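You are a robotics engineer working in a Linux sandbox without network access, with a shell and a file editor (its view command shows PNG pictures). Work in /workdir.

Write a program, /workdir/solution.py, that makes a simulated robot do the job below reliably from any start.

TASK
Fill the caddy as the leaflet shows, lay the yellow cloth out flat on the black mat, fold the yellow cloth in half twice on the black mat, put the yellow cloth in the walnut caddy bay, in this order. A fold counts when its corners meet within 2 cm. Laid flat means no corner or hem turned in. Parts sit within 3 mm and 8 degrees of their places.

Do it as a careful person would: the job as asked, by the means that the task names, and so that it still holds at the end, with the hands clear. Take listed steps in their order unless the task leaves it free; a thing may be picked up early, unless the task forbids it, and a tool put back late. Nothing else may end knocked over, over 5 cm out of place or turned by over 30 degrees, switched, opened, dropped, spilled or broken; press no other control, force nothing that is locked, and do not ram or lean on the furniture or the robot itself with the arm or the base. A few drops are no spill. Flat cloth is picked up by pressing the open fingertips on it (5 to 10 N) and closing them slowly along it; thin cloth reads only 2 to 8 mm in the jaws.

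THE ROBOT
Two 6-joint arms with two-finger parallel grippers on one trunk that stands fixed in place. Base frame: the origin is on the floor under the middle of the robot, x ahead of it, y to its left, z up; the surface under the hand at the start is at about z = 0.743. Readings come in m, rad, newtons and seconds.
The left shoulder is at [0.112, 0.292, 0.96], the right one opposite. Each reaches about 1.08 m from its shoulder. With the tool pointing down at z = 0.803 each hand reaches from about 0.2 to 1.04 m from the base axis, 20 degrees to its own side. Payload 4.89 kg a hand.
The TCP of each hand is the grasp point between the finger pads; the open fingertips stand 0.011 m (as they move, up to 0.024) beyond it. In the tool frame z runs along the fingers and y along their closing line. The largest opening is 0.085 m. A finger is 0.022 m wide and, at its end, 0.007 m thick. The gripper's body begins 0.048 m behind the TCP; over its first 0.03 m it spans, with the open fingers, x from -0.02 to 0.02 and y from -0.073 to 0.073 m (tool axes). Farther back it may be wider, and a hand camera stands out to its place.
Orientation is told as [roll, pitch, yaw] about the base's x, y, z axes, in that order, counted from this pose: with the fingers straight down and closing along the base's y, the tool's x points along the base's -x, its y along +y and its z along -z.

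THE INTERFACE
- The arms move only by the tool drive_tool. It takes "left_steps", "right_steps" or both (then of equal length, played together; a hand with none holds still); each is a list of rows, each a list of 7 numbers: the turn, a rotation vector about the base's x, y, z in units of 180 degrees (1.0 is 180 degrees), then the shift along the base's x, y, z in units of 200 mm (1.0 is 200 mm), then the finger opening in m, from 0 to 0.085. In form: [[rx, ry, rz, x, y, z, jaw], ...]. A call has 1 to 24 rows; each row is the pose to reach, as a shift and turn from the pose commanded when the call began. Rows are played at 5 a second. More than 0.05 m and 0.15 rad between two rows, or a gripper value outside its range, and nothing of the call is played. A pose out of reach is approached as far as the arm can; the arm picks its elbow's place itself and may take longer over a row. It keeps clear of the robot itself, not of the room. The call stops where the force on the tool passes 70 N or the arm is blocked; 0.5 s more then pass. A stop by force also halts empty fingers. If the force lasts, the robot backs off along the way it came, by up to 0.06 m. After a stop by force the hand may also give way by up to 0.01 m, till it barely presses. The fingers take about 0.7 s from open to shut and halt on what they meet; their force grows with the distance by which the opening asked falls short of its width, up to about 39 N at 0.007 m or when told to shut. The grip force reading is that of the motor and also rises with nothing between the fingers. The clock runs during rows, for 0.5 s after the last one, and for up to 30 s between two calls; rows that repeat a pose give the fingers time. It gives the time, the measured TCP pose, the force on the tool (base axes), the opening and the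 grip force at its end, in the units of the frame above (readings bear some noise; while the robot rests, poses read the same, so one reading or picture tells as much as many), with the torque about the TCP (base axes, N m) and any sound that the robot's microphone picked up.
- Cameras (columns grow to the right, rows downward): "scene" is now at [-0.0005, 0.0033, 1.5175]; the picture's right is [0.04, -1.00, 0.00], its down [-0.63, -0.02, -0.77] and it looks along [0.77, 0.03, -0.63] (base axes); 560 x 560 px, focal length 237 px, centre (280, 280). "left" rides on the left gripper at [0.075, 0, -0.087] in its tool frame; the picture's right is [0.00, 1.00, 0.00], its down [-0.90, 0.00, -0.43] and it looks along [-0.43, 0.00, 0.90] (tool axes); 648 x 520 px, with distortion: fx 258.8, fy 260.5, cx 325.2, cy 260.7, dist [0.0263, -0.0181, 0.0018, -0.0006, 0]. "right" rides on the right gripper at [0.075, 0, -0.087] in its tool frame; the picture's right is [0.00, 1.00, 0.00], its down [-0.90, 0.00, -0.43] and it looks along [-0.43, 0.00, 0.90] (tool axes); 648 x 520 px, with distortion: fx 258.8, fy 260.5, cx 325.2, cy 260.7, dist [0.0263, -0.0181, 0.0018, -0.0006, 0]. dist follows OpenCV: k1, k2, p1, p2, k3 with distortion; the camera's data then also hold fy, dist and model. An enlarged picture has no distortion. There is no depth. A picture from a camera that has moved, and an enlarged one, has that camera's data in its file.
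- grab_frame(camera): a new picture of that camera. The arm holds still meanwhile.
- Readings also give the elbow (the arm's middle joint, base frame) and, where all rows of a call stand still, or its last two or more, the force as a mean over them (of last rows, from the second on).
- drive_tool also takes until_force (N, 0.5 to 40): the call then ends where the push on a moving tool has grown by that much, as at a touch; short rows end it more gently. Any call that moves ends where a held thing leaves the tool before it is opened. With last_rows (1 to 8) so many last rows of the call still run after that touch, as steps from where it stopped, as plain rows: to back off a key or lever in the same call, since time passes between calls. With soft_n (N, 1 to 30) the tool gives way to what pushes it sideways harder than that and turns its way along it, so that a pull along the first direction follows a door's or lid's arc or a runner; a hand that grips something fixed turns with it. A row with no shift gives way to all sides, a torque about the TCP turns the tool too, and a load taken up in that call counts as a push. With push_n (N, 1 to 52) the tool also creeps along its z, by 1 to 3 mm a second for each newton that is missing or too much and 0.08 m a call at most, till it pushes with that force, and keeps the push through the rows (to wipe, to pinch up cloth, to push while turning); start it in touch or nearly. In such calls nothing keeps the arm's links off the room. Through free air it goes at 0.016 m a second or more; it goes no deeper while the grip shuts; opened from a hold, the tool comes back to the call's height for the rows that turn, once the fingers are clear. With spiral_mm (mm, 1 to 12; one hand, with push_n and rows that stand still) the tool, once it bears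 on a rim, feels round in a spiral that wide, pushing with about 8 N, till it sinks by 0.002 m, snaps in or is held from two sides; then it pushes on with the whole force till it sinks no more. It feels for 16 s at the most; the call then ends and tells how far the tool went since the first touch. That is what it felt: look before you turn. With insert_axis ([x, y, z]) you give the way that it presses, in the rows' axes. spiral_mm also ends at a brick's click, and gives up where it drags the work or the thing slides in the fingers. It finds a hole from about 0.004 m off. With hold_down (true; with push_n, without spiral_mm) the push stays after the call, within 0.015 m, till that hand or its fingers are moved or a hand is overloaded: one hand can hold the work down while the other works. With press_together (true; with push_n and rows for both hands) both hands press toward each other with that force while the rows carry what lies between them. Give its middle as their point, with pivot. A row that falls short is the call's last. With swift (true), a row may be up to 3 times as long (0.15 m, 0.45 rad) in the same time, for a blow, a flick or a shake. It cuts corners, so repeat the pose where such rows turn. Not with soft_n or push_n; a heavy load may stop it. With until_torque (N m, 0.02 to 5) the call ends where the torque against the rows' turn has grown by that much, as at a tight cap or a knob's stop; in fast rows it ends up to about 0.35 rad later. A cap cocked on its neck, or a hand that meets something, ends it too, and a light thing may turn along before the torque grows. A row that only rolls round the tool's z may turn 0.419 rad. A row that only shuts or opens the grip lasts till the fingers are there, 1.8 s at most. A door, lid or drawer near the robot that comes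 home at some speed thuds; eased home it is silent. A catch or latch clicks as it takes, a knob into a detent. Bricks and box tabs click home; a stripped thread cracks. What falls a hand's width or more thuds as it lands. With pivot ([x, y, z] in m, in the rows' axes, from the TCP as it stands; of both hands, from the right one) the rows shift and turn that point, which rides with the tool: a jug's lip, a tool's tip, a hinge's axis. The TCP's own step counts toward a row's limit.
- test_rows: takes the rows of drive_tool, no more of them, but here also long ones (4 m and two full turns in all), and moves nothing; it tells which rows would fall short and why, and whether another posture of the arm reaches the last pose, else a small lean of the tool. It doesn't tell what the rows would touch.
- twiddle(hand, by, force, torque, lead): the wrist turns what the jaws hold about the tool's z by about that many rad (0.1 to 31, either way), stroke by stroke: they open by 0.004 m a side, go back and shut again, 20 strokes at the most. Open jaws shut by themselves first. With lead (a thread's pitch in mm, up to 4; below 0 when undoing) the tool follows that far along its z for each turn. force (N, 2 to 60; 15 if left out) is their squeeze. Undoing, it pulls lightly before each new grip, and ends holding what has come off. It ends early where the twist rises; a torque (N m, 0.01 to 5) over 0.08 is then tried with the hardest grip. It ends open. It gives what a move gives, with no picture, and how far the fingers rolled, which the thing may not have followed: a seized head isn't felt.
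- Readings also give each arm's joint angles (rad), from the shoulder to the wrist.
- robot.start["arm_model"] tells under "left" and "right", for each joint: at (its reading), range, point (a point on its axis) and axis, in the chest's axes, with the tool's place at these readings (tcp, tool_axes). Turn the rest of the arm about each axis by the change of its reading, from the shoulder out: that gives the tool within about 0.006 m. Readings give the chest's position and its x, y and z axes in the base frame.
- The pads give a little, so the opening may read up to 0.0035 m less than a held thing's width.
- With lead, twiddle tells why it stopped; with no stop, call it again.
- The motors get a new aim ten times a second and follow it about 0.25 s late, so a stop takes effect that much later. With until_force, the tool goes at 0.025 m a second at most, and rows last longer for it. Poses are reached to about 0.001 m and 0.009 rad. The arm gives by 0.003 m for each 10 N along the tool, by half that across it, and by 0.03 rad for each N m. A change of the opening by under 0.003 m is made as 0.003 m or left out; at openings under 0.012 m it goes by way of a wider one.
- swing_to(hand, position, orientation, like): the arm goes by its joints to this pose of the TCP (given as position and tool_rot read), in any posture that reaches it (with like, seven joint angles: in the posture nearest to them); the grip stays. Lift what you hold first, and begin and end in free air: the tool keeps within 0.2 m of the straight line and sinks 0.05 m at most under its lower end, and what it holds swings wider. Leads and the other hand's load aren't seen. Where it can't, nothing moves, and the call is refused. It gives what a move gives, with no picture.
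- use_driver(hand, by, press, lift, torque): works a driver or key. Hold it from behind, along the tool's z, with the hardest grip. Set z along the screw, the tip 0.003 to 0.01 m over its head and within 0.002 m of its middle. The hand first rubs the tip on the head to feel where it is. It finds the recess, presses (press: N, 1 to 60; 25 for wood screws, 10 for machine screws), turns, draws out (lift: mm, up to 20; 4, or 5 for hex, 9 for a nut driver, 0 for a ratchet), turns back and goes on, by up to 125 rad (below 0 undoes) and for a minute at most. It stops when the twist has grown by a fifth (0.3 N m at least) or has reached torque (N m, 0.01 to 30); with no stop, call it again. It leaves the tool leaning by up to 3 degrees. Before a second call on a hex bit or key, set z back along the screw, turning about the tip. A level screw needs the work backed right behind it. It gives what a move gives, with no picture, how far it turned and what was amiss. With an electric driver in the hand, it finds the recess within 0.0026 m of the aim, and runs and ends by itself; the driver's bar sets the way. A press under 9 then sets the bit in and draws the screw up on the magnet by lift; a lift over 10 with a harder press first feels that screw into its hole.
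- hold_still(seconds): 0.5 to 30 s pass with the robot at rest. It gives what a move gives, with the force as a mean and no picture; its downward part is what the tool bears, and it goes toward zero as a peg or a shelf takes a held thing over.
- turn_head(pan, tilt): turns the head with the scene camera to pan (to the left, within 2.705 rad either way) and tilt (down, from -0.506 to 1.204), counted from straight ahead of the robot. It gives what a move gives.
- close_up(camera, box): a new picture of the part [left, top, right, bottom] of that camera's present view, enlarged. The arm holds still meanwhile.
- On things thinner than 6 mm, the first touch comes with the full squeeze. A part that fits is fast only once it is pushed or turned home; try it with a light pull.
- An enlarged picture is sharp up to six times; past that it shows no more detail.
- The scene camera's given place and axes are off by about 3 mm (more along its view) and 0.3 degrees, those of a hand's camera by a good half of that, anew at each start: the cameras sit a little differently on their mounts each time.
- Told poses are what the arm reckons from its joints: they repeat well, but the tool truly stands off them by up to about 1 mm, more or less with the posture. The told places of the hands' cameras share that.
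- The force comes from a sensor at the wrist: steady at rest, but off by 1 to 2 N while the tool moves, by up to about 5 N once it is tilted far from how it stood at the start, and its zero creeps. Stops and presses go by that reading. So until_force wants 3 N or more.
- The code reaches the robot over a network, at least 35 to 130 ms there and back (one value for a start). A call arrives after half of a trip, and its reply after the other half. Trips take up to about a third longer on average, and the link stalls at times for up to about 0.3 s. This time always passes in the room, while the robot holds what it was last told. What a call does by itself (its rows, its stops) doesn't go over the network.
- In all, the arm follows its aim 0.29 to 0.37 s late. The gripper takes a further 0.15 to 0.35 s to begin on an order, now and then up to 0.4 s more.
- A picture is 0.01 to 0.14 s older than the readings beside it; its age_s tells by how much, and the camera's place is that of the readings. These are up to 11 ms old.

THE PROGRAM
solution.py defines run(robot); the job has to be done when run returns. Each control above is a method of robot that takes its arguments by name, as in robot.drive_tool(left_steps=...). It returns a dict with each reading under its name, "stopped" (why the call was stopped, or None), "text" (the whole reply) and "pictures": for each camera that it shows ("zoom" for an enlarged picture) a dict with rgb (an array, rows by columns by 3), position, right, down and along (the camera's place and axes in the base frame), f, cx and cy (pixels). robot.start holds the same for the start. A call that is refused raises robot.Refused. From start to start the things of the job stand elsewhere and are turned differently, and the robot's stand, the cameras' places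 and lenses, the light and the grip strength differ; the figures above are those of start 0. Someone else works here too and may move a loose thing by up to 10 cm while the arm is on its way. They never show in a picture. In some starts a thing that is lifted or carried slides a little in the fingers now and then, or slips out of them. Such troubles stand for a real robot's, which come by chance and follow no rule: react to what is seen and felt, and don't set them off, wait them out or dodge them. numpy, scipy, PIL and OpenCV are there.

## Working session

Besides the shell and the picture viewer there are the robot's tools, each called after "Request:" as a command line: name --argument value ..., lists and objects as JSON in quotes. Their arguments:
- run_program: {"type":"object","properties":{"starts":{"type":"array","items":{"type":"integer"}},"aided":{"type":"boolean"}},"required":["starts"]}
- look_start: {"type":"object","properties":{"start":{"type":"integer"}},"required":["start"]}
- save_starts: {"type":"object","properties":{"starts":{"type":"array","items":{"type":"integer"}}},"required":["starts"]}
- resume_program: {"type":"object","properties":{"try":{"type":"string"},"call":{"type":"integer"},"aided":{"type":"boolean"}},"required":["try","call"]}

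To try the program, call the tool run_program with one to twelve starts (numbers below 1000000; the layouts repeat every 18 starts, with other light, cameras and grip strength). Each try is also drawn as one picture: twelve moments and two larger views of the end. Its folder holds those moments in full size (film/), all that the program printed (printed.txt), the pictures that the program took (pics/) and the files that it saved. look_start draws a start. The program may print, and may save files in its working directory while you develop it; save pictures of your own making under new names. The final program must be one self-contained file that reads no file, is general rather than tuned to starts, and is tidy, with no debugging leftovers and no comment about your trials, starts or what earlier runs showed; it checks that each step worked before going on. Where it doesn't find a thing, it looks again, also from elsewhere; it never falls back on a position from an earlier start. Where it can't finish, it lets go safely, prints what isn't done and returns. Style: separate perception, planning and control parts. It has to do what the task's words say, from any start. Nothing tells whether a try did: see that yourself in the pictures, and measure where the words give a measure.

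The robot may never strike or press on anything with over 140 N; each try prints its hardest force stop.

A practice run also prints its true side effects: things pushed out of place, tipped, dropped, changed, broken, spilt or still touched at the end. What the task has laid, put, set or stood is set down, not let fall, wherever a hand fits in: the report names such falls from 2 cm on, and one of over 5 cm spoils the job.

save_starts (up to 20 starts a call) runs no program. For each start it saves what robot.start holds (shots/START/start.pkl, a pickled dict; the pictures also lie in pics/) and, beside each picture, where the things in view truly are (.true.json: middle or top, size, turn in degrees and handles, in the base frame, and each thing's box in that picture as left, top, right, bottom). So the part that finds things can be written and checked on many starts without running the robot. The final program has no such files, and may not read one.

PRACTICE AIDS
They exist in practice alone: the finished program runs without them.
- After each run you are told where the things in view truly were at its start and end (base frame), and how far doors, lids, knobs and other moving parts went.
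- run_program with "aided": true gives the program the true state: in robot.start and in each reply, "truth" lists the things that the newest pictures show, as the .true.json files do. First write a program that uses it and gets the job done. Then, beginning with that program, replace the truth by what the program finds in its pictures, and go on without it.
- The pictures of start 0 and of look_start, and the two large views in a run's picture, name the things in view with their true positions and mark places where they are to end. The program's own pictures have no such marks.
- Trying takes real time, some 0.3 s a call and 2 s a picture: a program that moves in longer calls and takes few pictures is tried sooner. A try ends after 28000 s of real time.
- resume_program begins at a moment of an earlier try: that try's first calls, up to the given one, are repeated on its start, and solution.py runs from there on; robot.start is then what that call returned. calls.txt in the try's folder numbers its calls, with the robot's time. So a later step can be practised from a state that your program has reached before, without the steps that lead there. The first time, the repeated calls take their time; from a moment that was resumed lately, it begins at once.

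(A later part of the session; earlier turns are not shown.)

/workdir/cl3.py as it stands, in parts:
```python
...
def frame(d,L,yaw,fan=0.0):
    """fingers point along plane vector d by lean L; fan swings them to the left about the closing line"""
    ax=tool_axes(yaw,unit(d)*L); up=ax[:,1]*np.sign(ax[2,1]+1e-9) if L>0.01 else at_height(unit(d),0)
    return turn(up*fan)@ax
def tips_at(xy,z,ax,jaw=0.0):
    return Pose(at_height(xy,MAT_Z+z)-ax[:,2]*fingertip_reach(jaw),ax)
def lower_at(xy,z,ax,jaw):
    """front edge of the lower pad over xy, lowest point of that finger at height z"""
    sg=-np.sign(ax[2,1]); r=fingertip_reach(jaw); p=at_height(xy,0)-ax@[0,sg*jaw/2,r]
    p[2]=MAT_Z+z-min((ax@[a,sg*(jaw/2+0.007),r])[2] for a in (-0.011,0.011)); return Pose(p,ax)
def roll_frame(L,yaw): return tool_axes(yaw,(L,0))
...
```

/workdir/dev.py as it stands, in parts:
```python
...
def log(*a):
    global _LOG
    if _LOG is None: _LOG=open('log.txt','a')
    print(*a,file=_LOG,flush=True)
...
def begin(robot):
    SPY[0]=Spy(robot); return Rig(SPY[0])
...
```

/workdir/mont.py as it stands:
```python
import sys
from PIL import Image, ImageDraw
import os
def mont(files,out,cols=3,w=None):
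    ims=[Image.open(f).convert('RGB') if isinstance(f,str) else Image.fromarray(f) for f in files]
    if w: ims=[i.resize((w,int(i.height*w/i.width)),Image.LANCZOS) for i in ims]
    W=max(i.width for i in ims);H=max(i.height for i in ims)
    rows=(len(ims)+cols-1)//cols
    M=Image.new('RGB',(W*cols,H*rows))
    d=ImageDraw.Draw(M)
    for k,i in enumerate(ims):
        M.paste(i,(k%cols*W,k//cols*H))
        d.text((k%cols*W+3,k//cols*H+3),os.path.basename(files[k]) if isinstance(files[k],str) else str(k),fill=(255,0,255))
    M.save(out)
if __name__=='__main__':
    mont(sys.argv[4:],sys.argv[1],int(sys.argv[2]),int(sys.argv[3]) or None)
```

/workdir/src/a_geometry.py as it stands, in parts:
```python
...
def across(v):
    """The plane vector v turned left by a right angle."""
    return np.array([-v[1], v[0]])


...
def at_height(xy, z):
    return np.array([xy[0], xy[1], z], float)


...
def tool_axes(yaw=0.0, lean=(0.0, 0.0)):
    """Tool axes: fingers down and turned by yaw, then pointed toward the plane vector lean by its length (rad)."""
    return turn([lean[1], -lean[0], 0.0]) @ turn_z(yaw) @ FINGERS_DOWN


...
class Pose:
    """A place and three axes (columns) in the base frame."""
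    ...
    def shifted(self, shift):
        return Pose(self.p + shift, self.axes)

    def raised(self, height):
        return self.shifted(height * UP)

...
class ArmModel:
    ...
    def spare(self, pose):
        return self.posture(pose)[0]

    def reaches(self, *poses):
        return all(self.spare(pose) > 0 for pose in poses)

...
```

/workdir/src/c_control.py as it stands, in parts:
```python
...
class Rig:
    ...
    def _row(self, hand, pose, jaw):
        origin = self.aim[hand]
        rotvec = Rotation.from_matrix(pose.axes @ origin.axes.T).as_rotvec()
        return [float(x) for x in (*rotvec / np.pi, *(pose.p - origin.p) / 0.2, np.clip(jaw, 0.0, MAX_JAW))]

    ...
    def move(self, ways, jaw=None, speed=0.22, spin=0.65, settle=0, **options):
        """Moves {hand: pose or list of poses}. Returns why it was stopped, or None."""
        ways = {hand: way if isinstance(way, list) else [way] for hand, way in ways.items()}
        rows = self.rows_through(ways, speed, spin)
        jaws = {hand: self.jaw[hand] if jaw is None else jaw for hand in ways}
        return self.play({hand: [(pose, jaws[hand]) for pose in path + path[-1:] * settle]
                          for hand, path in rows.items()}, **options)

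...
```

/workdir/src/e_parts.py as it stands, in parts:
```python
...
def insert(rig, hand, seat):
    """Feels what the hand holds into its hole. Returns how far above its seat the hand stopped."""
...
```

```bash
cd /workdir; cat cl3.py dev.py
```

```text
from dev import *
import dev
class X:
    def __init__(s,robot):
        s.g=begin(robot); s.w=cloth_world(s.g); s.mat=s.w.bench.mat; s.m=s.mat.p[:2]; s.obs=s.w.obstacles()
    def cl(s): return SPY[0].things['yellow cloth']
    def C(s): return np.array(s.cl()['own_corners'])[:,:2]
    def corner(s,sx,sy):
        C=s.C(); return C[np.argmax((C-C.mean(0))@[sx,sy])]
    def look(s,tag='',h=RIGHT,spot=None,half=0.22):
        g=s.g; step_aside(g,*(o for o in HANDS if o!=h)); r=scan(g,s.w,h,s.m if spot is None else spot,half)
        note(tag,relief=r); s.r=r; return r
    def tip(s,h,spot,d,z=MAT_Z,jaw=0.0):
        arm=s.g.arm[h]; best=[]
        for yaw in (bearing(d)+np.pi/2,bearing(d)-np.pi/2):
            p=fingertip_pose(arm,np.asarray(spot[:2]),z,yaw,jaw)
            if p is not None: best.append((strain(arm,p)+0.3*abs(wrap(yaw-OUTWARD[h]*-np.pi/2)),p))
        return min(best,key=lambda t:t[0])[1]
    def stroke(s,T,N=5,out=0.02,speed=0.03):
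        """T: {hand:(spot,dir,length)}; lands from outside"""
        g=s.g; P={h:s.tip(h,sp,unit(d)) for h,(sp,d,L) in T.items()}; D={h:at_height(unit(d),0) for h,(sp,d,L) in T.items()}
        step_aside(g,*(h for h in HANDS if h not in T))
        r=g.move({h:[risen(g,h,0.87),p.shifted(D[h]*out).raised(0.09),p.shifted(D[h]*out).raised(0.012),p.raised(0.006)] for h,p in P.items()},jaw=0.0)
        if r: log('>> stop',r); return
        n=max(2,int(np.ceil(max(L for _,_,L in T.values())/speed/0.2)))
        a={h:g.aim[h] for h in T}
        r=g.play({h:[(a[h],0)]*5+[(a[h].shifted(D[h]*T[h][2]*(k+1)/n),0) for k in range(n)]+[(a[h].shifted(D[h]*T[h][2]),0)] for h in T},push_n=N)
        log('>> stroke',r,[(h,g.force(h),((g.pose(h).p-P[h].p)*1000).round(1)) for h in T])
        g.move({h:risen(g,h,0.86) for h in T})
    def pull(s,h,edge,d,L,hold,N=10,bite=0.008,narrow=False,out=0.02,speed=0.03):
        g=s.g; o=LEFT if h==RIGHT else RIGHT; d=unit(d); D=at_height(d,0)
        half=0.011 if narrow else 0.007
        p=s.tip(h,np.asarray(edge)+d*(half-bite),across(d) if narrow else d); q=s.tip(o,hold,(1,0)) if hold is not None else None
        W={h:[risen(g,h,0.87),p.shifted(D*out).raised(0.09),p.shifted(D*out).raised(0.008),p.raised(0.005)]}
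        if q is None: step_aside(g,o)
        else: W[o]=[risen(g,o,0.87),q.raised(0.09),q.raised(0.012),q.raised(0.005)]
        r=g.move(W,jaw=0.0)
        if r: log('>> stop',r); return
        n=max(2,int(np.ceil(L/speed/0.2))); a=dict(g.aim)
        R={h:[(a[h],0)]*5+[(a[h].shifted(D*L*(k+1)/n),0) for k in range(n)]}
        if q is not None: R[o]=[(a[o],0)]*(5+n)
        r=g.play(R,push_n=N)
        log('>> pull',r,[(k,g.force(k)) for k in R],((g.pose(h).p-p.p)*1000).round(1))
        g.move({k:risen(g,k,0.86) for k in R})
    def shot(s,tag,c=None,r=0.2):
        g=s.g; c=at_height(s.m,MAT_Z+0.08) if c is None else c
        save(cv2.resize(g.zoom('scene',c+r*np.array([[0,1,1],[0,-1,-1]])).rgb,(420,420),interpolation=cv2.INTER_AREA),tag); log('>>',tag,s.brief(),[g.width(h) for h in HANDS])
    def grab(s,T,jaw=0.045,N=7,top=0.004):
        """T {hand: pose}"""
        g=s.g
        J=jaw if isinstance(jaw,dict) else {h:jaw for h in T}; g.jaw.update(J)
        r=g.move({h:[risen(g,h,0.88),p.raised(0.1),p.shifted(-p.axes[:,2]*(top+0.006))] for h,p in T.items()})
        if r: log('>> stop',r); raise SystemExit
        g.play({h:[(g.aim[h],w) for w in (*[J[h]]*5,*np.linspace(J[h],0,7)[1:],0,0)] for h in T},push_n=N)
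        log('>> grab',[(h,g.width(h),((g.pose(h).p-T[h].p)*1000).round(1)) for h in T])
    def P(s,h,xy,z,yaw,lean=(0,0)): return over_fingertips(s.g.arm[h],at_height(xy,MAT_Z+z),yaw,np.array(lean,float))
    def fold1(s,off=0.0,jaw={LEFT:0.052,RIGHT:0.052},inset=0.014):
        x=s; g=s.g; m=s.m
        S={h:(x.corner(1,OUTWARD[h])+x.corner(-1,OUTWARD[h]))/2+(off,-OUTWARD[h]*inset) for h in HANDS}
        Y={h:-OUTWARD[h]*np.pi/2+bearing(S[LEFT]-S[RIGHT])-np.pi/2 for h in HANDS}
        x.grab({h:fingertip_pose(g.arm[h],S[h],MAT_Z,Y[h],jaw[h]) for h in HANDS},jaw)
        def go(pts,**k): return g.move({h:[x.P(h,(m[0]+dx,S[h][1]),z,-OUTWARD[h]*np.pi/2,(l,0)) for dx,z,l in pts] for h in HANDS},**k)
        x0=S[LEFT][0]-m[0]
        go([(x0,0.06,0),(x0,0.17,0)],speed=0.1,settle=2); x.shot('hang')
        go([(0.12,0.17,0)],speed=0.1,settle=2)
        go([(0.085,0.14,0.1),(0.0,0.08,0.4),(-0.075,0.028,0.7),(-0.11,0.014,0.8)],speed=0.1,settle=1)
        g.set_jaws(HANDS,0.02,3)
        g.move({h:[g.aim[h].shifted(np.array([-0.04,0,0.008])),g.aim[h].shifted(np.array([-0.06,0,0.08]))] for h in HANDS},speed=0.1)
        return x.look('fold1')
    def drag(s,T,N=5):
        """T {hand:(spot,shift)}"""
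        g=s.g; P={h:s.tip(h,sp,(1,0)) for h,(sp,d) in T.items()}; D={h:at_height(d,0) for h,(sp,d) in T.items()}
        g.move({h:[risen(g,h,0.87),p.raised(0.09),p.raised(0.008)] for h,p in P.items()},jaw=0.0)
        a=dict(g.aim)
        g.play({h:[(a[h],0)]*5+[(a[h].shifted(D[h]*(k+1)/6),0) for k in range(6)]+[(a[h].shifted(D[h]),0)] for h in T},push_n=N)
        g.move({k:risen(g,k,0.86) for k in T})
    def lpose(s,spot,yaw,lean,jaw,z=MAT_Z):
        ax=tool_axes(yaw,lean); l=np.linalg.norm(lean)
        return Pose(at_height(spot,z+0.011*np.sin(l))-ax[:,2]*fingertip_reach(jaw),ax)
    def hand_shot(s,h,drop=0.08,r=0.08):
        g=s.g; save(cv2.resize(g.zoom(h,g.pose(h).p-drop*UP+r*np.array([[0,1,1],[0,-1,-1]])).rgb,(420,340)))
    def lay2(s,span,x1=0.11):
        g=s.g; m=s.m; c0=(fingertips(g.aim[LEFT])+fingertips(g.aim[RIGHT]))[:2]/2; c1=m+(x1,0)
        def pair(c,line,z,l,mut=0.2):
            e=heading(line); return {h:s.P(h,c+e*OUTWARD[h]*span/2,z,line-np.pi if h==LEFT else line,np.array([l,0])-e*OUTWARD[h]*mut) for h in HANDS}
        l0=bearing(fingertips(g.aim[LEFT])-fingertips(g.aim[RIGHT]))%(2*np.pi)
        path=[pair(c0+(c1-c0)*t,l0+(np.pi/2-l0)*t,0.175,0) for t in np.linspace(0.2,1,5)]
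        log('>> swing',follow(g,path,speed=0.1,spin=0.4,settle=2)); s.shot('swung')
        log('>> lay',follow(g,[pair(m+(x1+dx,0),np.pi/2,z,l) for dx,z,l in [(-0.035,0.14,0.1),(-0.12,0.08,0.4),(-0.195,0.03,0.7),(-0.23,0.018,0.8)]],speed=0.1,settle=1)); s.shot('down')
        g.set_jaws(HANDS,0.022,3)
        g.move({h:[g.aim[h].shifted(np.array([-0.04,0,0.008])),g.aim[h].shifted(np.array([-0.06,OUTWARD[h]*0.02,0.08]))] for h in HANDS},speed=0.1)
        return s.look('fold2')
    def edge(s,h,mid,n,tag='',half=0.06):
        """offsets of the outline along n from mid, at s=-half..half; picture rectified"""
        g=s.g; e=across(n); v=g.zoom(h,np.array([at_height(mid+e*a*half+n*b*0.03,MAT_Z) for a in (-1,1) for b in (-1,1)]))
        S=np.arange(-half,half,0.0003); T=np.arange(0.02,-0.035,-0.0003)
        P=mid+S[None,:,None]*e+T[:,None,None]*n; P=np.dstack([P,np.full(P.shape[:2],MAT_Z+0.001)]); q=v.project(P)
        M=sample(cloth_mask(v).astype(np.float32),q)>0.5
        if tag: save(sample(v.rgb,q)[:,::-1],tag)
        t=T[np.argmax(M,0)]
        return lambda a:float(np.median(t[np.abs(S-a)<0.004]))
    def spread(s):
        C=np.array(s.cl()['own_corners'])[:,:2]; return round(max(dist(a,b) for a in C for b in C)*1000)
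    def scoop(s,xy,d,L,jaw,z=0.001,flip=False):
        """pose with fingers pointing along d by lean L, lower finger's lowest edge at xy"""
        d=unit(d); ax=tool_axes(bearing(d)+(-np.pi/2 if not flip else np.pi/2),d*L)
        sg=-np.sign(ax[2,1]); loc=np.array([0,sg*(jaw/2+0.007),fingertip_reach(jaw)])
        return Pose(at_height(xy,MAT_Z+z)-ax@loc,ax)
    def zs(s,h,c,r=0.1,tag=''):
        g=s.g; save(cv2.resize(g.zoom(h,np.asarray(c)+r*np.array([[1,1,0],[-1,-1,0],[1,-1,0],[-1,1,0]])).rgb,(420,340)),tag); log('>>',tag,s.brief())
    def brief(s): return ' '.join('%d,%d,%d'%tuple(np.round((np.array(c)-at_height(s.m,MAT_Z))*1000)) for c in s.cl()['own_corners'])
    def clear(s):
        g=s.g; T=SPY[0].truth; step_aside(g,RIGHT); k=0
        g.look('scene'); T=SPY[0].truth
        for t in T:
            if t['name'] in NAMES and t['name']!='pen holder' and t['centre'][1]<s.m[1]+0.33 and t['centre'][0]<s.m[0]+0.12:
                p=np.array(t['centre'])+(0,0,0.012); yaw=np.radians(t['yaw']); yaw=wrap(yaw,np.pi)
                if t['name']=='cork block': yaw=wrap(yaw+np.pi/2*(t['size'][0]<t['size'][1]),np.pi)
                a=Pose(p,tool_axes(yaw)); b=Pose(np.array([s.m[0]-0.17+0.07*k,0.57,p[2]+0.001]),tool_axes(0)); k+=1
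                g.move({LEFT:[risen(g,LEFT,0.9),a.at_z(0.9),a]},jaw=0.055); g.set_jaws([LEFT],0,4)
                g.move({LEFT:[a.at_z(0.9),b.at_z(0.9),b]}); g.set_jaws([LEFT],0.055,4); g.move({LEFT:b.at_z(0.9)})
        step_aside(g,LEFT)
    def fold1a(s,xf=-0.125,dy=0.0,jaw=0.052,inset=0.014):
        x=s; g=s.g; m=s.m
        S={h:(x.corner(1,OUTWARD[h])+x.corner(-1,OUTWARD[h]))/2+(0,-OUTWARD[h]*inset) for h in HANDS}
        Y={h:-OUTWARD[h]*np.pi/2+bearing(S[LEFT]-S[RIGHT])-np.pi/2 for h in HANDS}; span=dist(*S.values())
        x.grab({h:fingertip_pose(g.arm[h],S[h],MAT_Z,Y[h],jaw) for h in HANDS},jaw)
        def go(pts,**k): return g.move({h:[x.P(h,(m[0]+dx,m[1]+dy+OUTWARD[h]*span/2),z,-OUTWARD[h]*np.pi/2,(l,0)) for dx,z,l in pts] for h in HANDS},**k)
        g.move({h:[x.P(h,S[h],z,Y[h]) for z in (0.06,0.17)] for h in HANDS},speed=0.1,settle=2)
        go([(xf+0.245,0.17,0)],speed=0.1,settle=2)
        go([(xf+0.21,0.14,0.1),(xf+0.125,0.08,0.4),(xf+0.05,0.028,0.7),(xf+0.02,0.016,0.8)],speed=0.1,settle=1)
        x.shot('laid')
def frame(d,L,yaw,fan=0.0):
    """fingers point along plane vector d by lean L; fan swings them to the left about the closing line"""
    ax=tool_axes(yaw,unit(d)*L); up=ax[:,1]*np.sign(ax[2,1]+1e-9) if L>0.01 else at_height(unit(d),0)
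    return turn(up*fan)@ax
def tips_at(xy,z,ax,jaw=0.0):
    return Pose(at_height(xy,MAT_Z+z)-ax[:,2]*fingertip_reach(jaw),ax)
def lower_at(xy,z,ax,jaw):
    """front edge of the lower pad over xy, lowest point of that finger at height z"""
    sg=-np.sign(ax[2,1]); r=fingertip_reach(jaw); p=at_height(xy,0)-ax@[0,sg*jaw/2,r]
    p[2]=MAT_Z+z-min((ax@[a,sg*(jaw/2+0.007),r])[2] for a in (-0.011,0.011)); return Pose(p,ax)
def roll_frame(L,yaw): return tool_axes(yaw,(L,0))
def stick_away(x):
    g=x.g; step_aside(g,RIGHT); g.look('scene'); T=SPY[0].truth
    for t in T:
        if t['name'] in NAMES and t['name']!='pen holder' and t['centre'][1]<x.m[1]+0.33 and t['centre'][0]<x.m[0]+0.06:
            log('>> away',t['name'],t['centre'])
            if t['name']!='filler stick': continue
            p=np.array(t['centre'])+(0,0,0.012); a=Pose(p,tool_axes(0)); b=Pose(np.array([x.m[0]-0.17,0.57,p[2]+0.001]),tool_axes(0))
            g.move({LEFT:[risen(g,LEFT,0.9),a.at_z(0.9),a]},jaw=0.045); g.set_jaws([LEFT],0,4)
            g.move({LEFT:[a.at_z(0.9),b.at_z(0.9),b]}); g.set_jaws([LEFT],0.045,4); g.move({LEFT:b.at_z(0.9)})
def shut_to(g,h,p1,steps=(0.25,0.5,0.75,1,1,1)):
    p0=g.aim[h]; j=g.jaw[h]; g.play({h:[(Pose(p0.p+(p1.p-p0.p)*t,p1.axes),j*(1-t)) for t in steps]})
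def page(x,a,b,ya,yb,L=0.9):
    g=x.g; n=np.array([1.0,0]); e=across(n); H=np.pi/2
    def at(th):
        s,co=np.sin(th),np.cos(th); ra=(a[1]-ya)/2; rb=(b[1]-yb)/2
        return {RIGHT:tips_at((a[0],ya+ra+ra*co),0.018+ra*s*0.85,roll_frame(0.8+0.45*s,H-th)),LEFT:tips_at((b[0],yb+rb+rb*co),0.018+rb*s*0.9,frame(-e,max(1e-3,L*(1-th/1.9)),0))}
    follow(g,[at(t) for t in np.linspace(0,np.pi,13)[1:]],speed=0.08,settle=1)
    p=g.aim[LEFT]; g.play({RIGHT:[(g.aim[RIGHT],0.02)]*4,LEFT:[(p.shifted(np.array([0,-0.02*t,0])),0.04) for t in (0.3,0.7,1,1)]})
    g.move({RIGHT:[g.aim[RIGHT].shifted(np.array([-0.04,0,0.008]))],LEFT:[g.aim[LEFT].raised(0.03)]},speed=0.06)
    g.move({h:risen(g,h,0.87) for h in HANDS}); r=x.look('fold2'); log('>> spread',x.spread(),x.brief(),'MARK',SPY[0].n+4); return r
def plough(x,h,wall,d,J=0.042,out=0.008,tilt=0.04,N=8,yaw=0.0):
    """d: plane direction from the wall into the stack"""
    g=x.g; D=at_height(d,0); ax=tool_axes(yaw,d*tilt); p=tips_at(wall+d*(J/2-out),0.002,ax,J); g.jaw[h]=J
    g.move({h:[risen(g,h,0.88),p.raised(0.1),p.raised(0.02),p.raised(0.005)]}); x.zs(h,fingertips(p),0.05,'over')
    a=g.aim[h]; g.play({h:[(a,J)]*5+[(a.shifted(D*J/2*t),J*(1-t)) for t in (*np.linspace(0,1,13)[1:],1,1)]},push_n=N)
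    x.zs(h,fingertips(p),0.05,'shut'); log('>> w',g.width(h),g.force(h))
def pairf(c,line,span,z,pitch,inw):
    """line: bearing right->left; pitch: pointing toward the right of the line (ahead when line=pi/2); inw: {hand: lean toward the other}"""
    e=heading(line); E=at_height(e,0); out={}
    for h in HANDS:
        s=OUTWARD[h]; p=pitch[h] if isinstance(pitch,dict) else pitch
        ax=turn(-E*p)@tool_axes(line-np.pi/2-s*np.pi/2,-e*s*inw[h]); out[h]=tips_at(np.asarray(c)+e*s*span/2,z,ax)
    return out
INW={LEFT:0.15,RIGHT:0.25}
def opened(P,J): return {h:p.shifted(p.axes[:,2]*(fingertip_reach(0)-fingertip_reach(J))) for h,p in P.items()}
def transfer(x,r,J=0.042,out=0.008,sp=0.105,endp=0.0,N=8):
    g=x.g; m=x.m; e=np.array([0,1.0]); H=np.pi/2; mid=r.middle; ys=np.arange(0,0.12,0.001)
    W=[q+e*ys[np.argmin(r.at(r.mask,q+ys[:,None]*e)>0.5)] for q in (mid-(0.05,0),mid+(0.05,0))]; line=bearing(W[1]-W[0]); d=-across(heading(line)); wall=(W[0]+W[1])/2; D=at_height(d,0)
    c=wall+d*(J/2-out); g.jaw.update({h:J for h in HANDS})
    g.move({h:risen(g,h,0.9) for h in HANDS})
    log('>> go',follow(g,[opened(pairf(c,line,sp+s,z,0.04,INW),J) for s,z in ((0.06,0.14),(0,0.06),(0,0.025),(0,0.008))])); x.zs(RIGHT,at_height(c,MAT_Z),0.05,'over')
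    a=dict(g.aim); g.play({h:[(a[h],J)]*5+[(a[h].shifted(D*J/2*t),J*(1-t)) for t in (*np.linspace(0,1,13)[1:],1,1)] for h in HANDS},push_n=N)
    c=(fingertips(g.aim[LEFT])+fingertips(g.aim[RIGHT]))[:2]/2; sp=hands_span(g)-0.001
    cc=at_height(c,MAT_Z+0.05); x.shot('shut',cc,0.13); log('>> span',sp)
    bay=x.w.bench.caddy.to_base([*BAY_CENTRE,0])[:2]
    P=lambda c,l,z,p:pairf(c,l,sp,z,p,INW)
    follow(g,[P(c+d*k,line,z,p) for k,z,p in ((0.003,0.025,0.04),(0.03,0.08,0.1),(0.06,0.16,0.2))],speed=0.08,settle=1); x.shot('hang',cc+(0,-0.05,0.05),0.13)
    c1=bay+(0.08,0); c0=c+d*0.06
    log('>> swing',follow(g,[P(c0+(c1-c0)*t,line+(H-line)*min(1,1.4*t),0.175,0.2+0.5*t) for t in (0.2,0.4,0.6,0.8,1)]+[P(c1,H,0.14,0.7)],speed=0.1,spin=0.4,settle=3)); cc=at_height(bay,0.8); x.shot('over',cc,0.14)
    log('>> lay',follow(g,[P(bay+(k,0),H,z,p) for k,z,p in ((0.068,0.118,0.6),(0.02,0.075,0.4),(-0.025,0.035,endp+0.1),(-0.045,0.018,endp))],speed=0.07,settle=1)); x.shot('laid',cc,0.14); x.zs(RIGHT,fingertips(g.aim[RIGHT]),0.05,'laid')
    p=dict(g.aim); g.play({h:[(p[h].shifted(np.array([-0.018*t,0,0])),0.036) for t in (0.3,0.7,1,1)] for h in HANDS}); x.zs(RIGHT,fingertips(g.aim[RIGHT]),0.05,'open')
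    g.move({h:g.aim[h].shifted(np.array([-0.01,0,0.08])) for h in HANDS},speed=0.1); step_aside(g,LEFT); x.zs(RIGHT,at_height(bay,0.75),0.09,'end'); step_aside(g,RIGHT); x.shot('end',cc-(0,0,0.05),0.12); log('>>',x.spread(),x.cl())
def edge_at(r,q,d):
    s=np.arange(0,0.14,0.0005); return q+d*s[np.argmin(r.at(r.mask,q+s[:,None]*d)>0.5)]
def turn_rl(x,pics=True):
    g=x.g; m=x.m; n=np.array([1.0,0]); e=-across(n); H=np.pi/2; E=at_height(e,0)
    tl,t=(fingertips(g.aim[h])[:2] for h in HANDS)
    mv=lambda *a,**k:(lambda r:r and log('>> STOP',r))(g.move(*a,**k))
    zs=x.zs if pics else lambda *a:None
    g.set_jaws([LEFT],0.02,3)
    FA=frame(n,0.8,-H,-0.8); F0=frame(n,0.8,-H); d=0.036; ja=0.03; CL=0.003
    mv({LEFT:[g.aim[LEFT].shifted(np.array([-0.04,0,0.008]))],RIGHT:[g.aim[RIGHT].shifted(np.array([0.002,0,0.012]))]},speed=0.1)
    a=t-e*d; g.jaw[LEFT]=ja
    mv({LEFT:[lower_at(a-n*0.045-e*0.02,0.004,FA,ja)]},speed=0.15,settle=1)
    mv({LEFT:[lower_at(a+n*0.004,CL,FA,ja)]},speed=0.06,settle=1)
    g.set_jaws([RIGHT],0.02,3)
    c=t+n*0.132+e*0.017; L=0.7; jb=0.04; FB=frame(-e,L,0); enter=c-n*0.078
    mv({RIGHT:g.aim[RIGHT].shifted(-g.aim[RIGHT].axes[:,2]*0.045)},speed=0.1)
    g.jaw[RIGHT]=jb
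    mv({RIGHT:[g.aim[RIGHT].shifted(E*0.06+UP*0.05),lower_at(enter+e*0.07,0.06,FB,jb)]})
    a=t-e*0.02
    mv({LEFT:[lower_at(a+n*0.004,CL,F0,ja)]},speed=0.06,settle=1)
    shut_to(g,LEFT,tips_at(a+n*0.004,0.012,F0))
    mv({RIGHT:[lower_at(enter+e*0.04,0.025,FB,jb)],LEFT:[tips_at(a+n*0.015,0.05,F0)]},speed=0.08,settle=1)
    cc=at_height(c-n*0.07-e*0.01,MAT_Z+0.02); zs(RIGHT,cc,0.06,'ready')
    mv({RIGHT:[lower_at(enter+e*0.008,CL+0.001,FB,jb),lower_at(enter-e*0.022,CL,FB,jb)]},speed=0.05,settle=1); zs(RIGHT,cc,0.06,'in'); log('>> gap',g.gap({}))
    b=c-n*0.013-e*0.02
    mv({RIGHT:[lower_at(b-n*0.03,CL,FB,jb),lower_at(b,CL,FB,jb)],LEFT:[g.aim[LEFT],tips_at(a+n*0.004,0.02,F0)]},speed=0.05,settle=1); cc=at_height(b,MAT_Z+0.02); zs(RIGHT,cc,0.05,'traced')
    shut_to(g,RIGHT,tips_at(b,0.012,FB)); zs(RIGHT,cc,0.05,'shut'); log('>> MARK',SPY[0].n+4)
    hem=x.corner(0,1)[1]; ya=hem-0.042; yb=hem-0.038; a=a+n*0.004
    def at(th):
        s,co=np.sin(th),np.cos(th); ra=(a[1]-ya)/2; rb=(b[1]-yb)/2
        return {LEFT:tips_at((a[0],ya+ra+ra*co),0.018-ra*s*0.85,roll_frame(0.8+0.45*s,-H+th)),RIGHT:tips_at((b[0],yb+rb+rb*co),0.018-rb*s*0.9,frame(-e,max(1e-3,L*(1-th/1.9)),0))}
    log('>> turn',follow(g,[at(t) for t in np.linspace(0,np.pi,13)[1:]],speed=0.08,settle=1),g.gap({}))
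    p=g.aim[RIGHT]; g.play({LEFT:[(g.aim[LEFT],0.02)]*4,RIGHT:[(p.shifted(np.array([0,0.02*t,0])),0.04) for t in (0.3,0.7,1,1)]})
    g.move({LEFT:[g.aim[LEFT].shifted(np.array([-0.04,0,0.008]))],RIGHT:[g.aim[RIGHT].raised(0.03)]},speed=0.06)
    g.move({h:risen(g,h,0.87) for h in HANDS}); r=x.look('fold2'); log('>> spread',x.spread(),x.brief(),'MARK',SPY[0].n+4); return r
def slide(x,r,top=0.062,end=-0.052,**k):
    g=x.g; m=x.m; e=np.array([0,1.0]); wall=edge_at(r,r.middle,-e)
    plough(x,RIGHT,wall,e,**k); log('>> M',g.reading['right_moment'],'MARK',SPY[0].n+4)
    t=fingertips(g.aim[RIGHT])[:2]; F=tool_axes(0); bay=x.w.bench.caddy.to_base([*BAY_CENTRE,0])[:2]
    go=lambda pts,**k:g.move({RIGHT:[tips_at(p,z,F) for p,z in pts]},speed=0.07,settle=1)
    go([(t-e*0.002,0.012),(t-e*0.03,0.02),(bay+e*0.21,0.02),(bay+e*0.15,top)]); x.shot('before',at_height(bay+e*0.18,0.77),0.14); x.zs(RIGHT,fingertips(g.aim[RIGHT]),0.08,'before')
    go([(bay+e*0.08,top),(bay+e*0.04,0.04)]); x.shot('rim',at_height(bay+e*0.1,0.77),0.14)
    go([(bay+e*0.0,0.025),(bay+e*end,0.018)]); cc=at_height(bay,0.76); x.shot('laid',cc,0.14)
    p=g.aim[RIGHT]; g.play({RIGHT:[(p.shifted(np.array([0,-0.016*t,0])),0.032) for t in (0.3,0.7,1,1)]})
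    g.move({RIGHT:g.aim[RIGHT].raised(0.1)},speed=0.1); x.zs(RIGHT,at_height(bay,0.75),0.09,'end'); step_aside(g,RIGHT); x.shot('end',cc,0.12); log('>>',x.spread(),x.cl()['top_z'],x.cl()['lies_open'])
"""dev harness: loads src/*.py into one namespace and wraps the robot with logging"""
import glob, time, pickle, os, sys, json
import numpy as np
from PIL import Image
for _f in sorted(glob.glob('/workdir/src/*.py')):
    exec(compile(open(_f).read(), _f, 'exec'), globals())
np.set_printoptions(precision=4, suppress=True, linewidth=200)
_LOG=None
def log(*a):
    global _LOG
    if _LOG is None: _LOG=open('log.txt','a')
    print(*a,file=_LOG,flush=True)
class Spy:
    def __init__(s,robot,start=None):
        s.r=robot; s.Refused=robot.Refused; s.start=robot.start; s.truth=robot.start.get('truth'); s.n=0; s.things={}
        s.note(robot.start)
        if 'arm_model' not in s.start or len(s.start['pictures'])<3:
            st=dict(robot.hold_still(seconds=0.5)); st['arm_model']=pickle.load(open('/workdir/shots/0/start.pkl','rb'))['arm_model']
            st['pictures']={}
            for c in ('scene','left','right'):
                r=robot.grab_frame(camera=c); st['pictures'][c]=r['pictures'][c]; s.note(r)
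            s.start=st
    def note(s,r):
        if r.get('truth'):
            s.truth=r['truth']
            for t in s.truth: s.things[t['name']]=t
    def __getattr__(s,name):
        def f(**kw):
            t=time.time(); r=getattr(s.r,name)(**kw); s.n+=1; s.note(r)
            m=f"#{s.n} {name} real {time.time()-t:.1f} t={r.get('time')}"
            m+=' '+str({k:v for k,v in kw.items() if 'steps' not in k})
            for h in ('left','right'):
                if h+'_steps' in kw or (name=='hold_still'):
                    m+=f" | {h} n={len(kw.get(h+'_steps',[]))} {r[h+'_position']} {r[h+'_tool_rot']} w={r[h+'_width']} g={r[h+'_grasp_force']} F={r[h+'_wrist_force']}"
            if r.get('stopped'): m+=' STOP '+r['stopped'][:90]
            extra=[k for k in r if k not in KNOWN and not k.startswith(('left','right','chest')) and 'times;' not in k]
            if extra and name!='test_rows': m+=' EXTRA '+str({k:r[k] for k in extra})
            log(m); return r
        return f
KNOWN={'stopped','text','time','head pan, tilt','truth','pictures','taken'}
_N=[0]
def save(img,tag=''):
    img=np.ascontiguousarray(img).copy()
    if tag: cv2.putText(img,tag,(5,img.shape[0]-8),0,0.6,(0,255,255),1)
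    Image.fromarray(img).save(f'v{_N[0]:03d}.png'); _N[0]+=1
def load_view(png):
    d=json.load(open(png[:-4]+'.json')); d['rgb']=np.array(Image.open(png).convert('RGB')); return View(d,os.path.basename(png)[4:-4])
def log_sightings(s,b): pickle.dump((s,b),open('sight.pkl','wb'))
def draw_pieces(v,pose,pieces,img=None,col=(255,0,0)):
    img=v.rgb.copy() if img is None else img
    for p in pieces:
        h=cv2.convexHull(np.clip(v.project(pose.to_base(p)),-4000,4000).astype(np.float32)); cv2.polylines(img,[np.round(h*8).astype(np.int32)],True,col,1,cv2.LINE_AA,3)
    return img
NAMES={'table oil bottle':OIL,'wood soap bottle':SOAP,'touch up pen':PEN,'cork block':CORK,'wax tin':TIN,'wax applicator':APPLICATOR,'filler stick':STICK,'pen holder':HOLDER}
BENCH=[None]; LOOK=[True]; SPY=[None]; _K=[0]
def nearest_true(kind,p):
    c=[t for t in (SPY[0].truth or []) if NAMES.get(t['name']) is kind]
    return min(c,key=lambda t:dist(t['centre'],p)) if c else None
def vs_truth(th):
    t=nearest_true(th.kind,th.middle)
    if t is None: return 'no truth'
    return f"true-est {((t['centre']-th.middle)*1000).round(1)} tilt {t.get('tilt')} yaw {t.get('yaw')} (est {np.degrees(bearing(th.pose.axes[:,0])):.0f})"
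def note(tag,**k):
    aided=SPY[0] is not None and SPY[0].truth is not None
    cl=SPY[0].things.get('yellow cloth') if aided else None
    if 'relief' in k:
        r=k.pop('relief'); C=k.pop('corners',()); P=k.pop('pinches',())
        pickle.dump((r.views,r.grid.low+r.grid.step*r.grid.shape[0]/2,r.grid.step*r.grid.shape[0]/2,BENCH[0],cl),open(f'n{_K[0]:03d}_{tag}.pkl','wb'))
        a,b=relief_image(r,C,cl,P,f"{_K[0]} {tag} {r.area/0.09:.2f} {cl and cl['lies_open']}")
        Image.fromarray(a).save(f'v{_N[0]:03d}.png'); Image.fromarray(b).save(f'h{_N[0]:03d}.png'); _N[0]+=1
        log('>>',_K[0],tag,round(r.area/0.09,2),[round(c.flaw,1) for c in C],k,cl and cl['own_corners']); _K[0]+=1
    elif 'look' in k:
        rig=k.pop('look'); c=(rig.pose(LEFT).p+rig.pose(RIGHT).p)/2-0.15*UP
        if LOOK[0]: save(cv2.resize(rig.zoom('scene',c+0.22*np.array([[0,1,1],[0,-1,-1]])).rgb,(420,420),interpolation=cv2.INTER_AREA),f"{tag} {k.get('span',0):.3f}")
        log('>>',tag,k)
    elif 'views' in k:
        pickle.dump((k,SPY[0].truth),open(f'n{_K[0]:03d}_{tag}.pkl','wb'))
        v=k['views'][min(3,len(k['views'])-1)]; o=v.rgb.copy()
        for f in k.get('found',[]):
            draw_pieces(v,f.pose,pieces_of(f.kind),o); log('>>',_K[0],tag,f.kind.name,'up' if f.upright else 'LYING',f.middle,round(f.gain),round(f.quality,2),round(f.share,2),vs_truth(f) if aided else '')
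        for q in v.project(k['leftover']) if 'leftover' in k else []: cv2.circle(o,tuple(int(x) for x in np.clip(q,-9,999)),0,(255,0,255),-1)
        Image.fromarray(o).save(f'n{_K[0]:03d}_{tag}.jpg'); _K[0]+=1
    elif 'rig' in k:
        rig=k.pop('rig'); part=k.pop('part'); h=k['hand']
        th=Thing(part.kind,rig.pose(h)@k.pop('held')) if 'held' in k else part
        if aided and tag!='picked':
            v=rig.zoom(h,th.points(),30); pickle.dump((v,th,rig.pose(h),rig.width(h),SPY[0].truth),open(f'n{_K[0]:03d}_{tag}.pkl','wb'))
            Image.fromarray(draw_pieces(v,th.pose,pieces_of(th.kind))).save(f'n{_K[0]:03d}_{tag}.jpg'); _K[0]+=1
        g=k.pop('goal',None)
        log('>>',_K[0]-1,tag,part.kind.name,k,'w',rig.width(h),vs_truth(th) if aided and tag!='picked' else '', ('goal '+vs_truth(Thing(part.kind,g))) if g and aided else '')
    else: log('>>',tag,k)
def begin(robot):
    SPY[0]=Spy(robot); return Rig(SPY[0])
def relief_image(r,corners=(),truth=None,pinches=(),tag='',px=420):
    g=r.grid; P=g.points(0.0); P[...,2]=r.ground+r.height
    o=sample(r.views[0].rgb,r.views[0].project(P)).copy()
    hc=cv2.applyColorMap(np.clip(r.height/0.03*255,0,255).astype(np.uint8),cv2.COLORMAP_TURBO)[...,::-1]*r.mask[...,None]
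    hc[r.doubtful]//=2; hc[~r.seen]=(60,60,60)
    out=[]
    for im in (o,hc):
        k=px/im.shape[0]; im=cv2.resize(np.ascontiguousarray(im[::-1,::-1]),(px,px),interpolation=cv2.INTER_LINEAR)
        q=lambda xy:tuple(int(round(v)) for v in (np.array(g.shape[::-1])-0.5-g.to_pixels(xy))*k)
        if im is not None and len(out)==0:
            for c in corners:
                for e in c.edges: cv2.line(im,q(c.tip),q(c.tip+e*0.025),(0,255,0),1)
                cv2.putText(im,f'{c.flaw:.1f}',q(c.tip-c.inward*0.022+(-0.005,0.014)),0,0.42,(255,255,255),1)
            for p in pinches: cv2.line(im,q(p.spot-p.closing*p.jaw/2),q(p.spot+p.closing*p.jaw/2),(0,0,255),2)
            cv2.putText(im,tag,(4,px-6),0,0.5,(0,255,255),1)
        if truth is not None:
            for n,c in enumerate(truth['own_corners']): cv2.circle(im,q(c[:2]),2,(255,0,0),-1)
        out.append(im)
    return out

def cloth_world(rig):
    """quick start for cloth trials: calibrate, no parts; keeps the calibration for resumes"""
    key='/workdir/pics/cal_%s.pkl'%os.path.basename(os.getcwd()).split('start')[1]
    if rig.reading['time']>5 and os.path.exists(key): b,rig.errors,rig.gains=pickle.load(open(key,'rb'))
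    else:
        b=set_up(rig); pickle.dump((b,rig.errors,rig.gains),open(key,'wb'))
    for h in HANDS:
        if rig.reading[h+'_grasp_force']>10: rig.jaw[h]=0
    BENCH[0]=b; return World(b)
```

```bash
cd /workdir; python - <<'E'
import json
d=json.load(open('shots/8/pics/000_scene.true.json'))
for t in (d if isinstance(d,list) else d.get('things',d)):
    if 'cloth' in t['name']: print(t)
E
cat > solution.py <<'E'
import sys; sys.path.insert(0,'/workdir')
from cl3 import *
def run(robot):
    g=begin(robot); m=np.array([t for t in SPY[0].truth if 'mat' in t['name']][0]['centre'][:2]); log('>>',m)
    n=np.array([1.0,0]); e=-across(n); H=np.pi/2
    g.move({h:Pose(at_height(m+(0,OUTWARD[h]*0.15),0.95),tool_axes(-OUTWARD[h]*H)) for h in HANDS})
    for xf in (-0.14,-0.11,-0.085):
        dy=0.03; t=m+(xf+0.02,dy-0.1335); tl=m+(xf+0.02,dy+0.1335)
        FA=frame(n,0.8,-H,-0.8); F0=frame(n,0.8,-H); R0=frame(n,0.8,H); a=t-e*0.036; c=t+n*0.132+e*0.017; FB=frame(-e,0.7,0); enter=c-n*0.078; b=c-n*0.013-e*0.02
        rows=[(tips_at(tl+n*0.225,0.17,frame(n,0.3,-H)),tips_at(t+n*0.225,0.17,frame(n,0.3,H))),(tips_at(tl,0.016,F0),tips_at(t,0.016,R0)),(tips_at(tl-n*0.04,0.024,F0),tips_at(t,0.028,R0)),
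          (lower_at(a-n*0.045-e*0.02,0.004,FA,0.03),tips_at(t,0.028,R0)),(lower_at(a,0.003,FA,0.03),tips_at(t,0.028,R0)),(lower_at(a,0.003,FA,0.03),tips_at(t-n*0.032,0.06,R0)),
          (lower_at(a,0.003,FA,0.03),lower_at(enter+e*0.07,0.06,FB,0.04)),(tips_at(t-e*0.02+n*0.015,0.05,F0),lower_at(enter-e*0.022,0.003,FB,0.04)),(tips_at(t-e*0.02,0.02,F0),lower_at(b,0.003,FB,0.04))]
        a=t-e*0.02; hem=tl[1]+0.017; ya=hem-0.042; yb=hem-0.038
        for th in np.linspace(0,np.pi,9)[1:]:
            s,co=np.sin(th),np.cos(th); ra=(a[1]-ya)/2; rb=(b[1]-yb)/2
            rows.append((tips_at((a[0],ya+ra+ra*co),0.018-ra*s*0.85,roll_frame(0.8+0.45*s,-H+th)),tips_at((b[0],yb+rb+rb*co),0.018-rb*s*0.9,frame(-e,max(1e-3,0.7*(1-th/1.9)),0))))
        rows.append((rows[-1][0].shifted(np.array([-0.04,0,0.008])),rows[-1][1].raised(0.03)))
        log('>>',xf,[(round(g.arm[LEFT].spare(l),2),round(g.arm[RIGHT].spare(r),2)) for l,r in rows if not (g.arm[LEFT].reaches(l) and g.arm[RIGHT].reaches(r))])
        r=g.robot.test_rows(left_steps=[g._row(LEFT,l,0.0) for l,r in rows],right_steps=[g._row(RIGHT,r,0.0) for l,r in rows]); log('>>',r['text'][:700])
E
```

```text
{'name': 'yellow cloth', 'centre': [0.397, 0.36, 0.76], 'corners': [[0.369, 0.271, 0.752], [0.464, 0.309, 0.757], [0.432, 0.485, 0.745], [0.367, 0.48, 0.759]], 'top_z': 0.791, 'own_corners': [[0.347, 0.349, 0.741], [0.418, 0.287, 0.741], [0.34, 0.303, 0.752], [0.419, 0.488, 0.741]], 'lies_open': 0.24, 'box': [139, 310, 205, 348]}
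```

Request:
run_program --starts '[8,9]' --aided true

```text
start 8: the program crashed; ended at 0 s after 0 calls; force stops 0; side effects: none; picture: runs/045_start8/film.png
truly, at the start (base frame, m): table oil bottle middle [0.582, 0.193, 0.784], turned -130.0 degrees; wood soap bottle middle [0.822, 0.211, 0.78], turned -160.0 degrees; touch up pen middle [0.672, 0.354, 0.792], turned -78.0 degrees; cork block middle [0.798, 0.331, 0.763], turned -123.0 degrees; wax tin middle [0.746, 0.197, 0.758], turned -132.0 degrees; wax applicator middle [0.789, 0.426, 0.765], turned -138.0 degrees; filler stick middle [0.712, 0.256, 0.766], turned -99.0 degrees; filler stick middle [0.671, 0.19, 0.766], turned 4.0 degrees; filler stick middle [0.579, 0.269, 0.766], turned 42.0 degrees; yellow cloth middle [0.397, 0.36, 0.76], its own corners [[0.347, 0.349, 0.741], [0.418, 0.287, 0.741], [0.34, 0.303, 0.752], [0.419, 0.488, 0.741]], 24% lying open; black mat top [0.512, -0.035, 0.743], turned -90.0 degrees; walnut caddy bay top [0.451, -0.355, 0.746], turned -90.0 degrees; pen holder middle [0.607, 0.341, 0.752], turned -78.0 degrees; leaflet middle [0.828, -0.119, 0.873], turned -97.0 degrees; walnut caddy middle [0.507, -0.355, 0.757], turned -90.0 degrees
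truly, at the end (base frame, m): table oil bottle middle [0.582, 0.193, 0.784], turned -130.0 degrees; wood soap bottle middle [0.822, 0.211, 0.78], turned -160.0 degrees; touch up pen middle [0.672, 0.354, 0.792], turned -78.0 degrees; cork block middle [0.798, 0.331, 0.763], turned -123.0 degrees; wax tin middle [0.746, 0.197, 0.758], turned -132.0 degrees; wax applicator middle [0.789, 0.426, 0.765], turned -138.0 degrees; filler stick middle [0.712, 0.256, 0.766], turned -99.0 degrees; filler stick middle [0.671, 0.19, 0.766], turned 4.0 degrees; filler stick middle [0.579, 0.269, 0.766], turned 42.0 degrees; yellow cloth middle [0.397, 0.36, 0.76], its own corners [[0.347, 0.349, 0.741], [0.418, 0.287, 0.741], [0.34, 0.303, 0.752], [0.419, 0.488, 0.741]], 24% lying open; black mat top [0.512, -0.035, 0.743], turned -90.0 degrees; walnut caddy bay top [0.451, -0.355, 0.746], turned -90.0 degrees; pen holder middle [0.607, 0.341, 0.752], turned -78.0 degrees; leaflet middle [0.828, -0.119, 0.873], turned -97.0 degrees; walnut caddy middle [0.507, -0.355, 0.757], turned -90.0 degrees
Traceback (most recent call last):
  File "solution.py", line 4, in run
    g=begin(robot); m=np.array([t for t in SPY[0].truth if 'mat' in t['name']][0]['centre'][:2]); log('>>',m)
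                               ~~~~~~~~~~~~~~~~~~~~~~~~~~~~~~~~~~~~~~~~~~~~~~~~~~^^^^^^^^^^
KeyError: 'centre'

start 9: the program crashed; ended at 0 s after 0 calls; force stops 0; side effects: none; picture: runs/045_start9/film.png
truly, at the start (base frame, m): table oil bottle middle [0.969, 0.293, 0.784], turned 84.0 degrees; wood soap bottle middle [0.787, 0.509, 0.78], turned 154.0 degrees; touch up pen middle [1.017, 0.445, 0.792], turned -85.0 degrees; cork block middle [1.065, 0.285, 0.763], turned 70.0 degrees; wax tin middle [0.834, 0.245, 0.758], turned -10.0 degrees; wax applicator middle [0.86, 0.351, 0.765], turned 169.0 degrees; filler stick middle [0.902, 0.287, 0.766], turned -119.0 degrees; filler stick middle [0.772, 0.278, 0.766], turned -164.0 degrees; yellow cloth middle [0.683, 0.343, 0.76], its own corners [[0.629, 0.346, 0.741], [0.673, 0.242, 0.741], [0.626, 0.295, 0.759], [0.711, 0.46, 0.741]], 22% lying open; black mat top [0.812, 0.015, 0.743], turned -90.0 degrees; walnut caddy bay top [0.751, -0.305, 0.746], turned -90.0 degrees; pen holder middle [0.951, 0.439, 0.752], turned -85.0 degrees
truly, at the end (base frame, m): table oil bottle middle [0.969, 0.293, 0.784], turned 84.0 degrees; wood soap bottle middle [0.787, 0.509, 0.78], turned 154.0 degrees; touch up pen middle [1.017, 0.445, 0.792], turned -85.0 degrees; cork block middle [1.065, 0.285, 0.763], turned 70.0 degrees; wax tin middle [0.834, 0.245, 0.758], turned -10.0 degrees; wax applicator middle [0.86, 0.351, 0.765], turned 169.0 degrees; filler stick middle [0.902, 0.287, 0.766], turned -119.0 degrees; filler stick middle [0.772, 0.278, 0.766], turned -164.0 degrees; yellow cloth middle [0.683, 0.343, 0.76], its own corners [[0.629, 0.346, 0.741], [0.673, 0.242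, 0.741], [0.626, 0.295, 0.759], [0.711, 0.46, 0.741]], 22% lying open; black mat top [0.812, 0.015, 0.743], turned -90.0 degrees; walnut caddy bay top [0.751, -0.305, 0.746], turned -90.0 degrees; pen holder middle [0.951, 0.439, 0.752], turned -85.0 degrees
Traceback (most recent call last):
  File "solution.py", line 4, in run
    g=begin(robot); m=np.array([t for t in SPY[0].truth if 'mat' in t['name']][0]['centre'][:2]); log('>>',m)
                               ~~~~~~~~~~~~~~~~~~~~~~~~~~~~~~~~~~~~~~~~~~~~~~~~~~^^^^^^^^^^
KeyError: 'centre'
```

```bash
cd /workdir; for d in $(ls -d runs/* | tail -2); do grep -v '^#' $d/log.txt; done; cat lg.sh vn.sh
```

```text
#!/bin/bash
# lg.sh rundir : compact event log
grep -E '>>|STOP' runs/$1/log.txt | sed -E "s/np.float64\(([-0-9.e]{1,6})[-0-9e]*\)/\1/g; s/'//g; s/true-est/d/g; s/hand: //; s/name: //; s/^>> //; s/ real [0-9.]+//; s/ +/ /g" | cut -c1-${2:-170}
#!/bin/bash
# vn.sh cols width [runprefix] : v*.png of all starts of the newest (or given) run
p=${3:-$(ls -d /workdir/runs/*/ | tail -1 | sed 's/.*runs\/\([0-9]*\)_.*/\1/')}
python3 /workdir/mont.py /workdir/pics/m.png $1 $2 $(for d in $(ls -dv /workdir/runs/${p}_*/); do ls $d/${4:-v*}.png; done)grep: runs/045_start8/log.txt: No such file or directory
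grep: runs/045_start9/log.txt: No such file or directory
```

```bash
cd /workdir; sed -i "s/\[0\]\['centre'\]\[:2\]/[0]['top'][:2]/" solution.py; grep -o '"name": "black mat"[^}]*' -z shots/8/pics/000_scene.true.json | tr -d '\n ' | head -c 300
```

```text
"name":"blackmat","top":[0.512,-0.035,0.743],"size":[0.37,0.37],"yaw":-90.0
```

Request:
run_program --starts '[8]' --aided true

```text
start 8: the program crashed; ended at 4 s after 2 calls; force stops 0; side effects: none; picture: runs/046_start8/film.png
truly, at the start (base frame, m): table oil bottle middle [0.582, 0.193, 0.784], turned -130.0 degrees; wood soap bottle middle [0.822, 0.211, 0.78], turned -160.0 degrees; touch up pen middle [0.672, 0.354, 0.792], turned -78.0 degrees; cork block middle [0.798, 0.331, 0.763], turned -123.0 degrees; wax tin middle [0.746, 0.197, 0.758], turned -132.0 degrees; wax applicator middle [0.789, 0.426, 0.765], turned -138.0 degrees; filler stick middle [0.712, 0.256, 0.766], turned -99.0 degrees; filler stick middle [0.671, 0.19, 0.766], turned 4.0 degrees; filler stick middle [0.579, 0.269, 0.766], turned 42.0 degrees; yellow cloth middle [0.397, 0.36, 0.76], its own corners [[0.347, 0.349, 0.741], [0.418, 0.287, 0.741], [0.34, 0.303, 0.752], [0.419, 0.488, 0.741]], 24% lying open; black mat top [0.512, -0.035, 0.743], turned -90.0 degrees; walnut caddy bay top [0.451, -0.355, 0.746], turned -90.0 degrees; pen holder middle [0.607, 0.341, 0.752], turned -78.0 degrees; leaflet middle [0.828, -0.119, 0.873], turned -97.0 degrees; walnut caddy middle [0.507, -0.355, 0.757], turned -90.0 degrees
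truly, at the end (base frame, m): table oil bottle middle [0.582, 0.193, 0.784], turned -130.0 degrees; wood soap bottle middle [0.822, 0.211, 0.78], turned -160.0 degrees; touch up pen middle [0.672, 0.354, 0.792], turned -78.0 degrees; cork block middle [0.798, 0.331, 0.763], turned -123.0 degrees; wax tin middle [0.746, 0.197, 0.758], turned -132.0 degrees; wax applicator middle [0.789, 0.426, 0.765], turned -138.0 degrees; filler stick middle [0.712, 0.256, 0.766], turned -99.0 degrees; filler stick middle [0.671, 0.19, 0.766], turned 4.0 degrees; filler stick middle [0.579, 0.269, 0.766], turned 42.0 degrees; yellow cloth middle [0.397, 0.36, 0.76], its own corners [[0.347, 0.349, 0.741], [0.418, 0.287, 0.741], [0.34, 0.303, 0.752], [0.419, 0.488, 0.741]], 24% lying open; black mat top [0.512, -0.035, 0.743], turned -90.0 degrees; walnut caddy bay top [0.451, -0.355, 0.746], turned -90.0 degrees; walnut caddy middle [0.507, -0.355, 0.757], turned -90.0 degrees; pen holder middle [0.607, 0.341, 0.752], turned -78.0 degrees; leaflet middle [0.828, -0.119, 0.873], turned -97.0 degrees
Traceback (most recent call last):
  File "solution.py", line 19, in run
    r=g.robot.test_rows(left_steps=[g._row(LEFT,l,0.0) for l,r in rows],right_steps=[g._row(RIGHT,r,0.0) for l,r in rows]); log('>>',r['text'][:700])
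  File "/workdir/dev.py", line 34, in f
    m+=f" | {h} n={len(kw.get(h+'_steps',[]))} {r[h+'_position']} {r[h+'_tool_rot']} w={r[h+'_width']} g={r[h+'_grasp_force']} F={r[h+'_wrist_force']}"
                                                ~^^^^^^^^^^^^^^^
KeyError: 'left_position'
```

```bash
cd /workdir; for d in $(ls -d runs/* | tail -1); do grep -v '^#' $d/log.txt; done
```

```text
>> [ 0.512 -0.035]
>> -0.14 []
```

```bash
cd /workdir; sed -i "s/if h+'_steps' in kw or (name=='hold_still'):/if (h+'_steps' in kw or name=='hold_still') and name!='test_rows':/" dev.py; python -c "import pyflakes" ; which flake8 pylint ruff
```

```text
Traceback (most recent call last):
  File "<string>", line 1, in <module>
    import pyflakes
ModuleNotFoundError: No module named 'pyflakes'
which: no flake8 in (/usr/local/sbin:/usr/local/bin:/usr/sbin:/usr/bin:/sbin:/bin)
which: no pylint in (/usr/local/sbin:/usr/local/bin:/usr/sbin:/usr/bin:/sbin:/bin)
which: no ruff in (/usr/local/sbin:/usr/local/bin:/usr/sbin:/usr/bin:/sbin:/bin)
```

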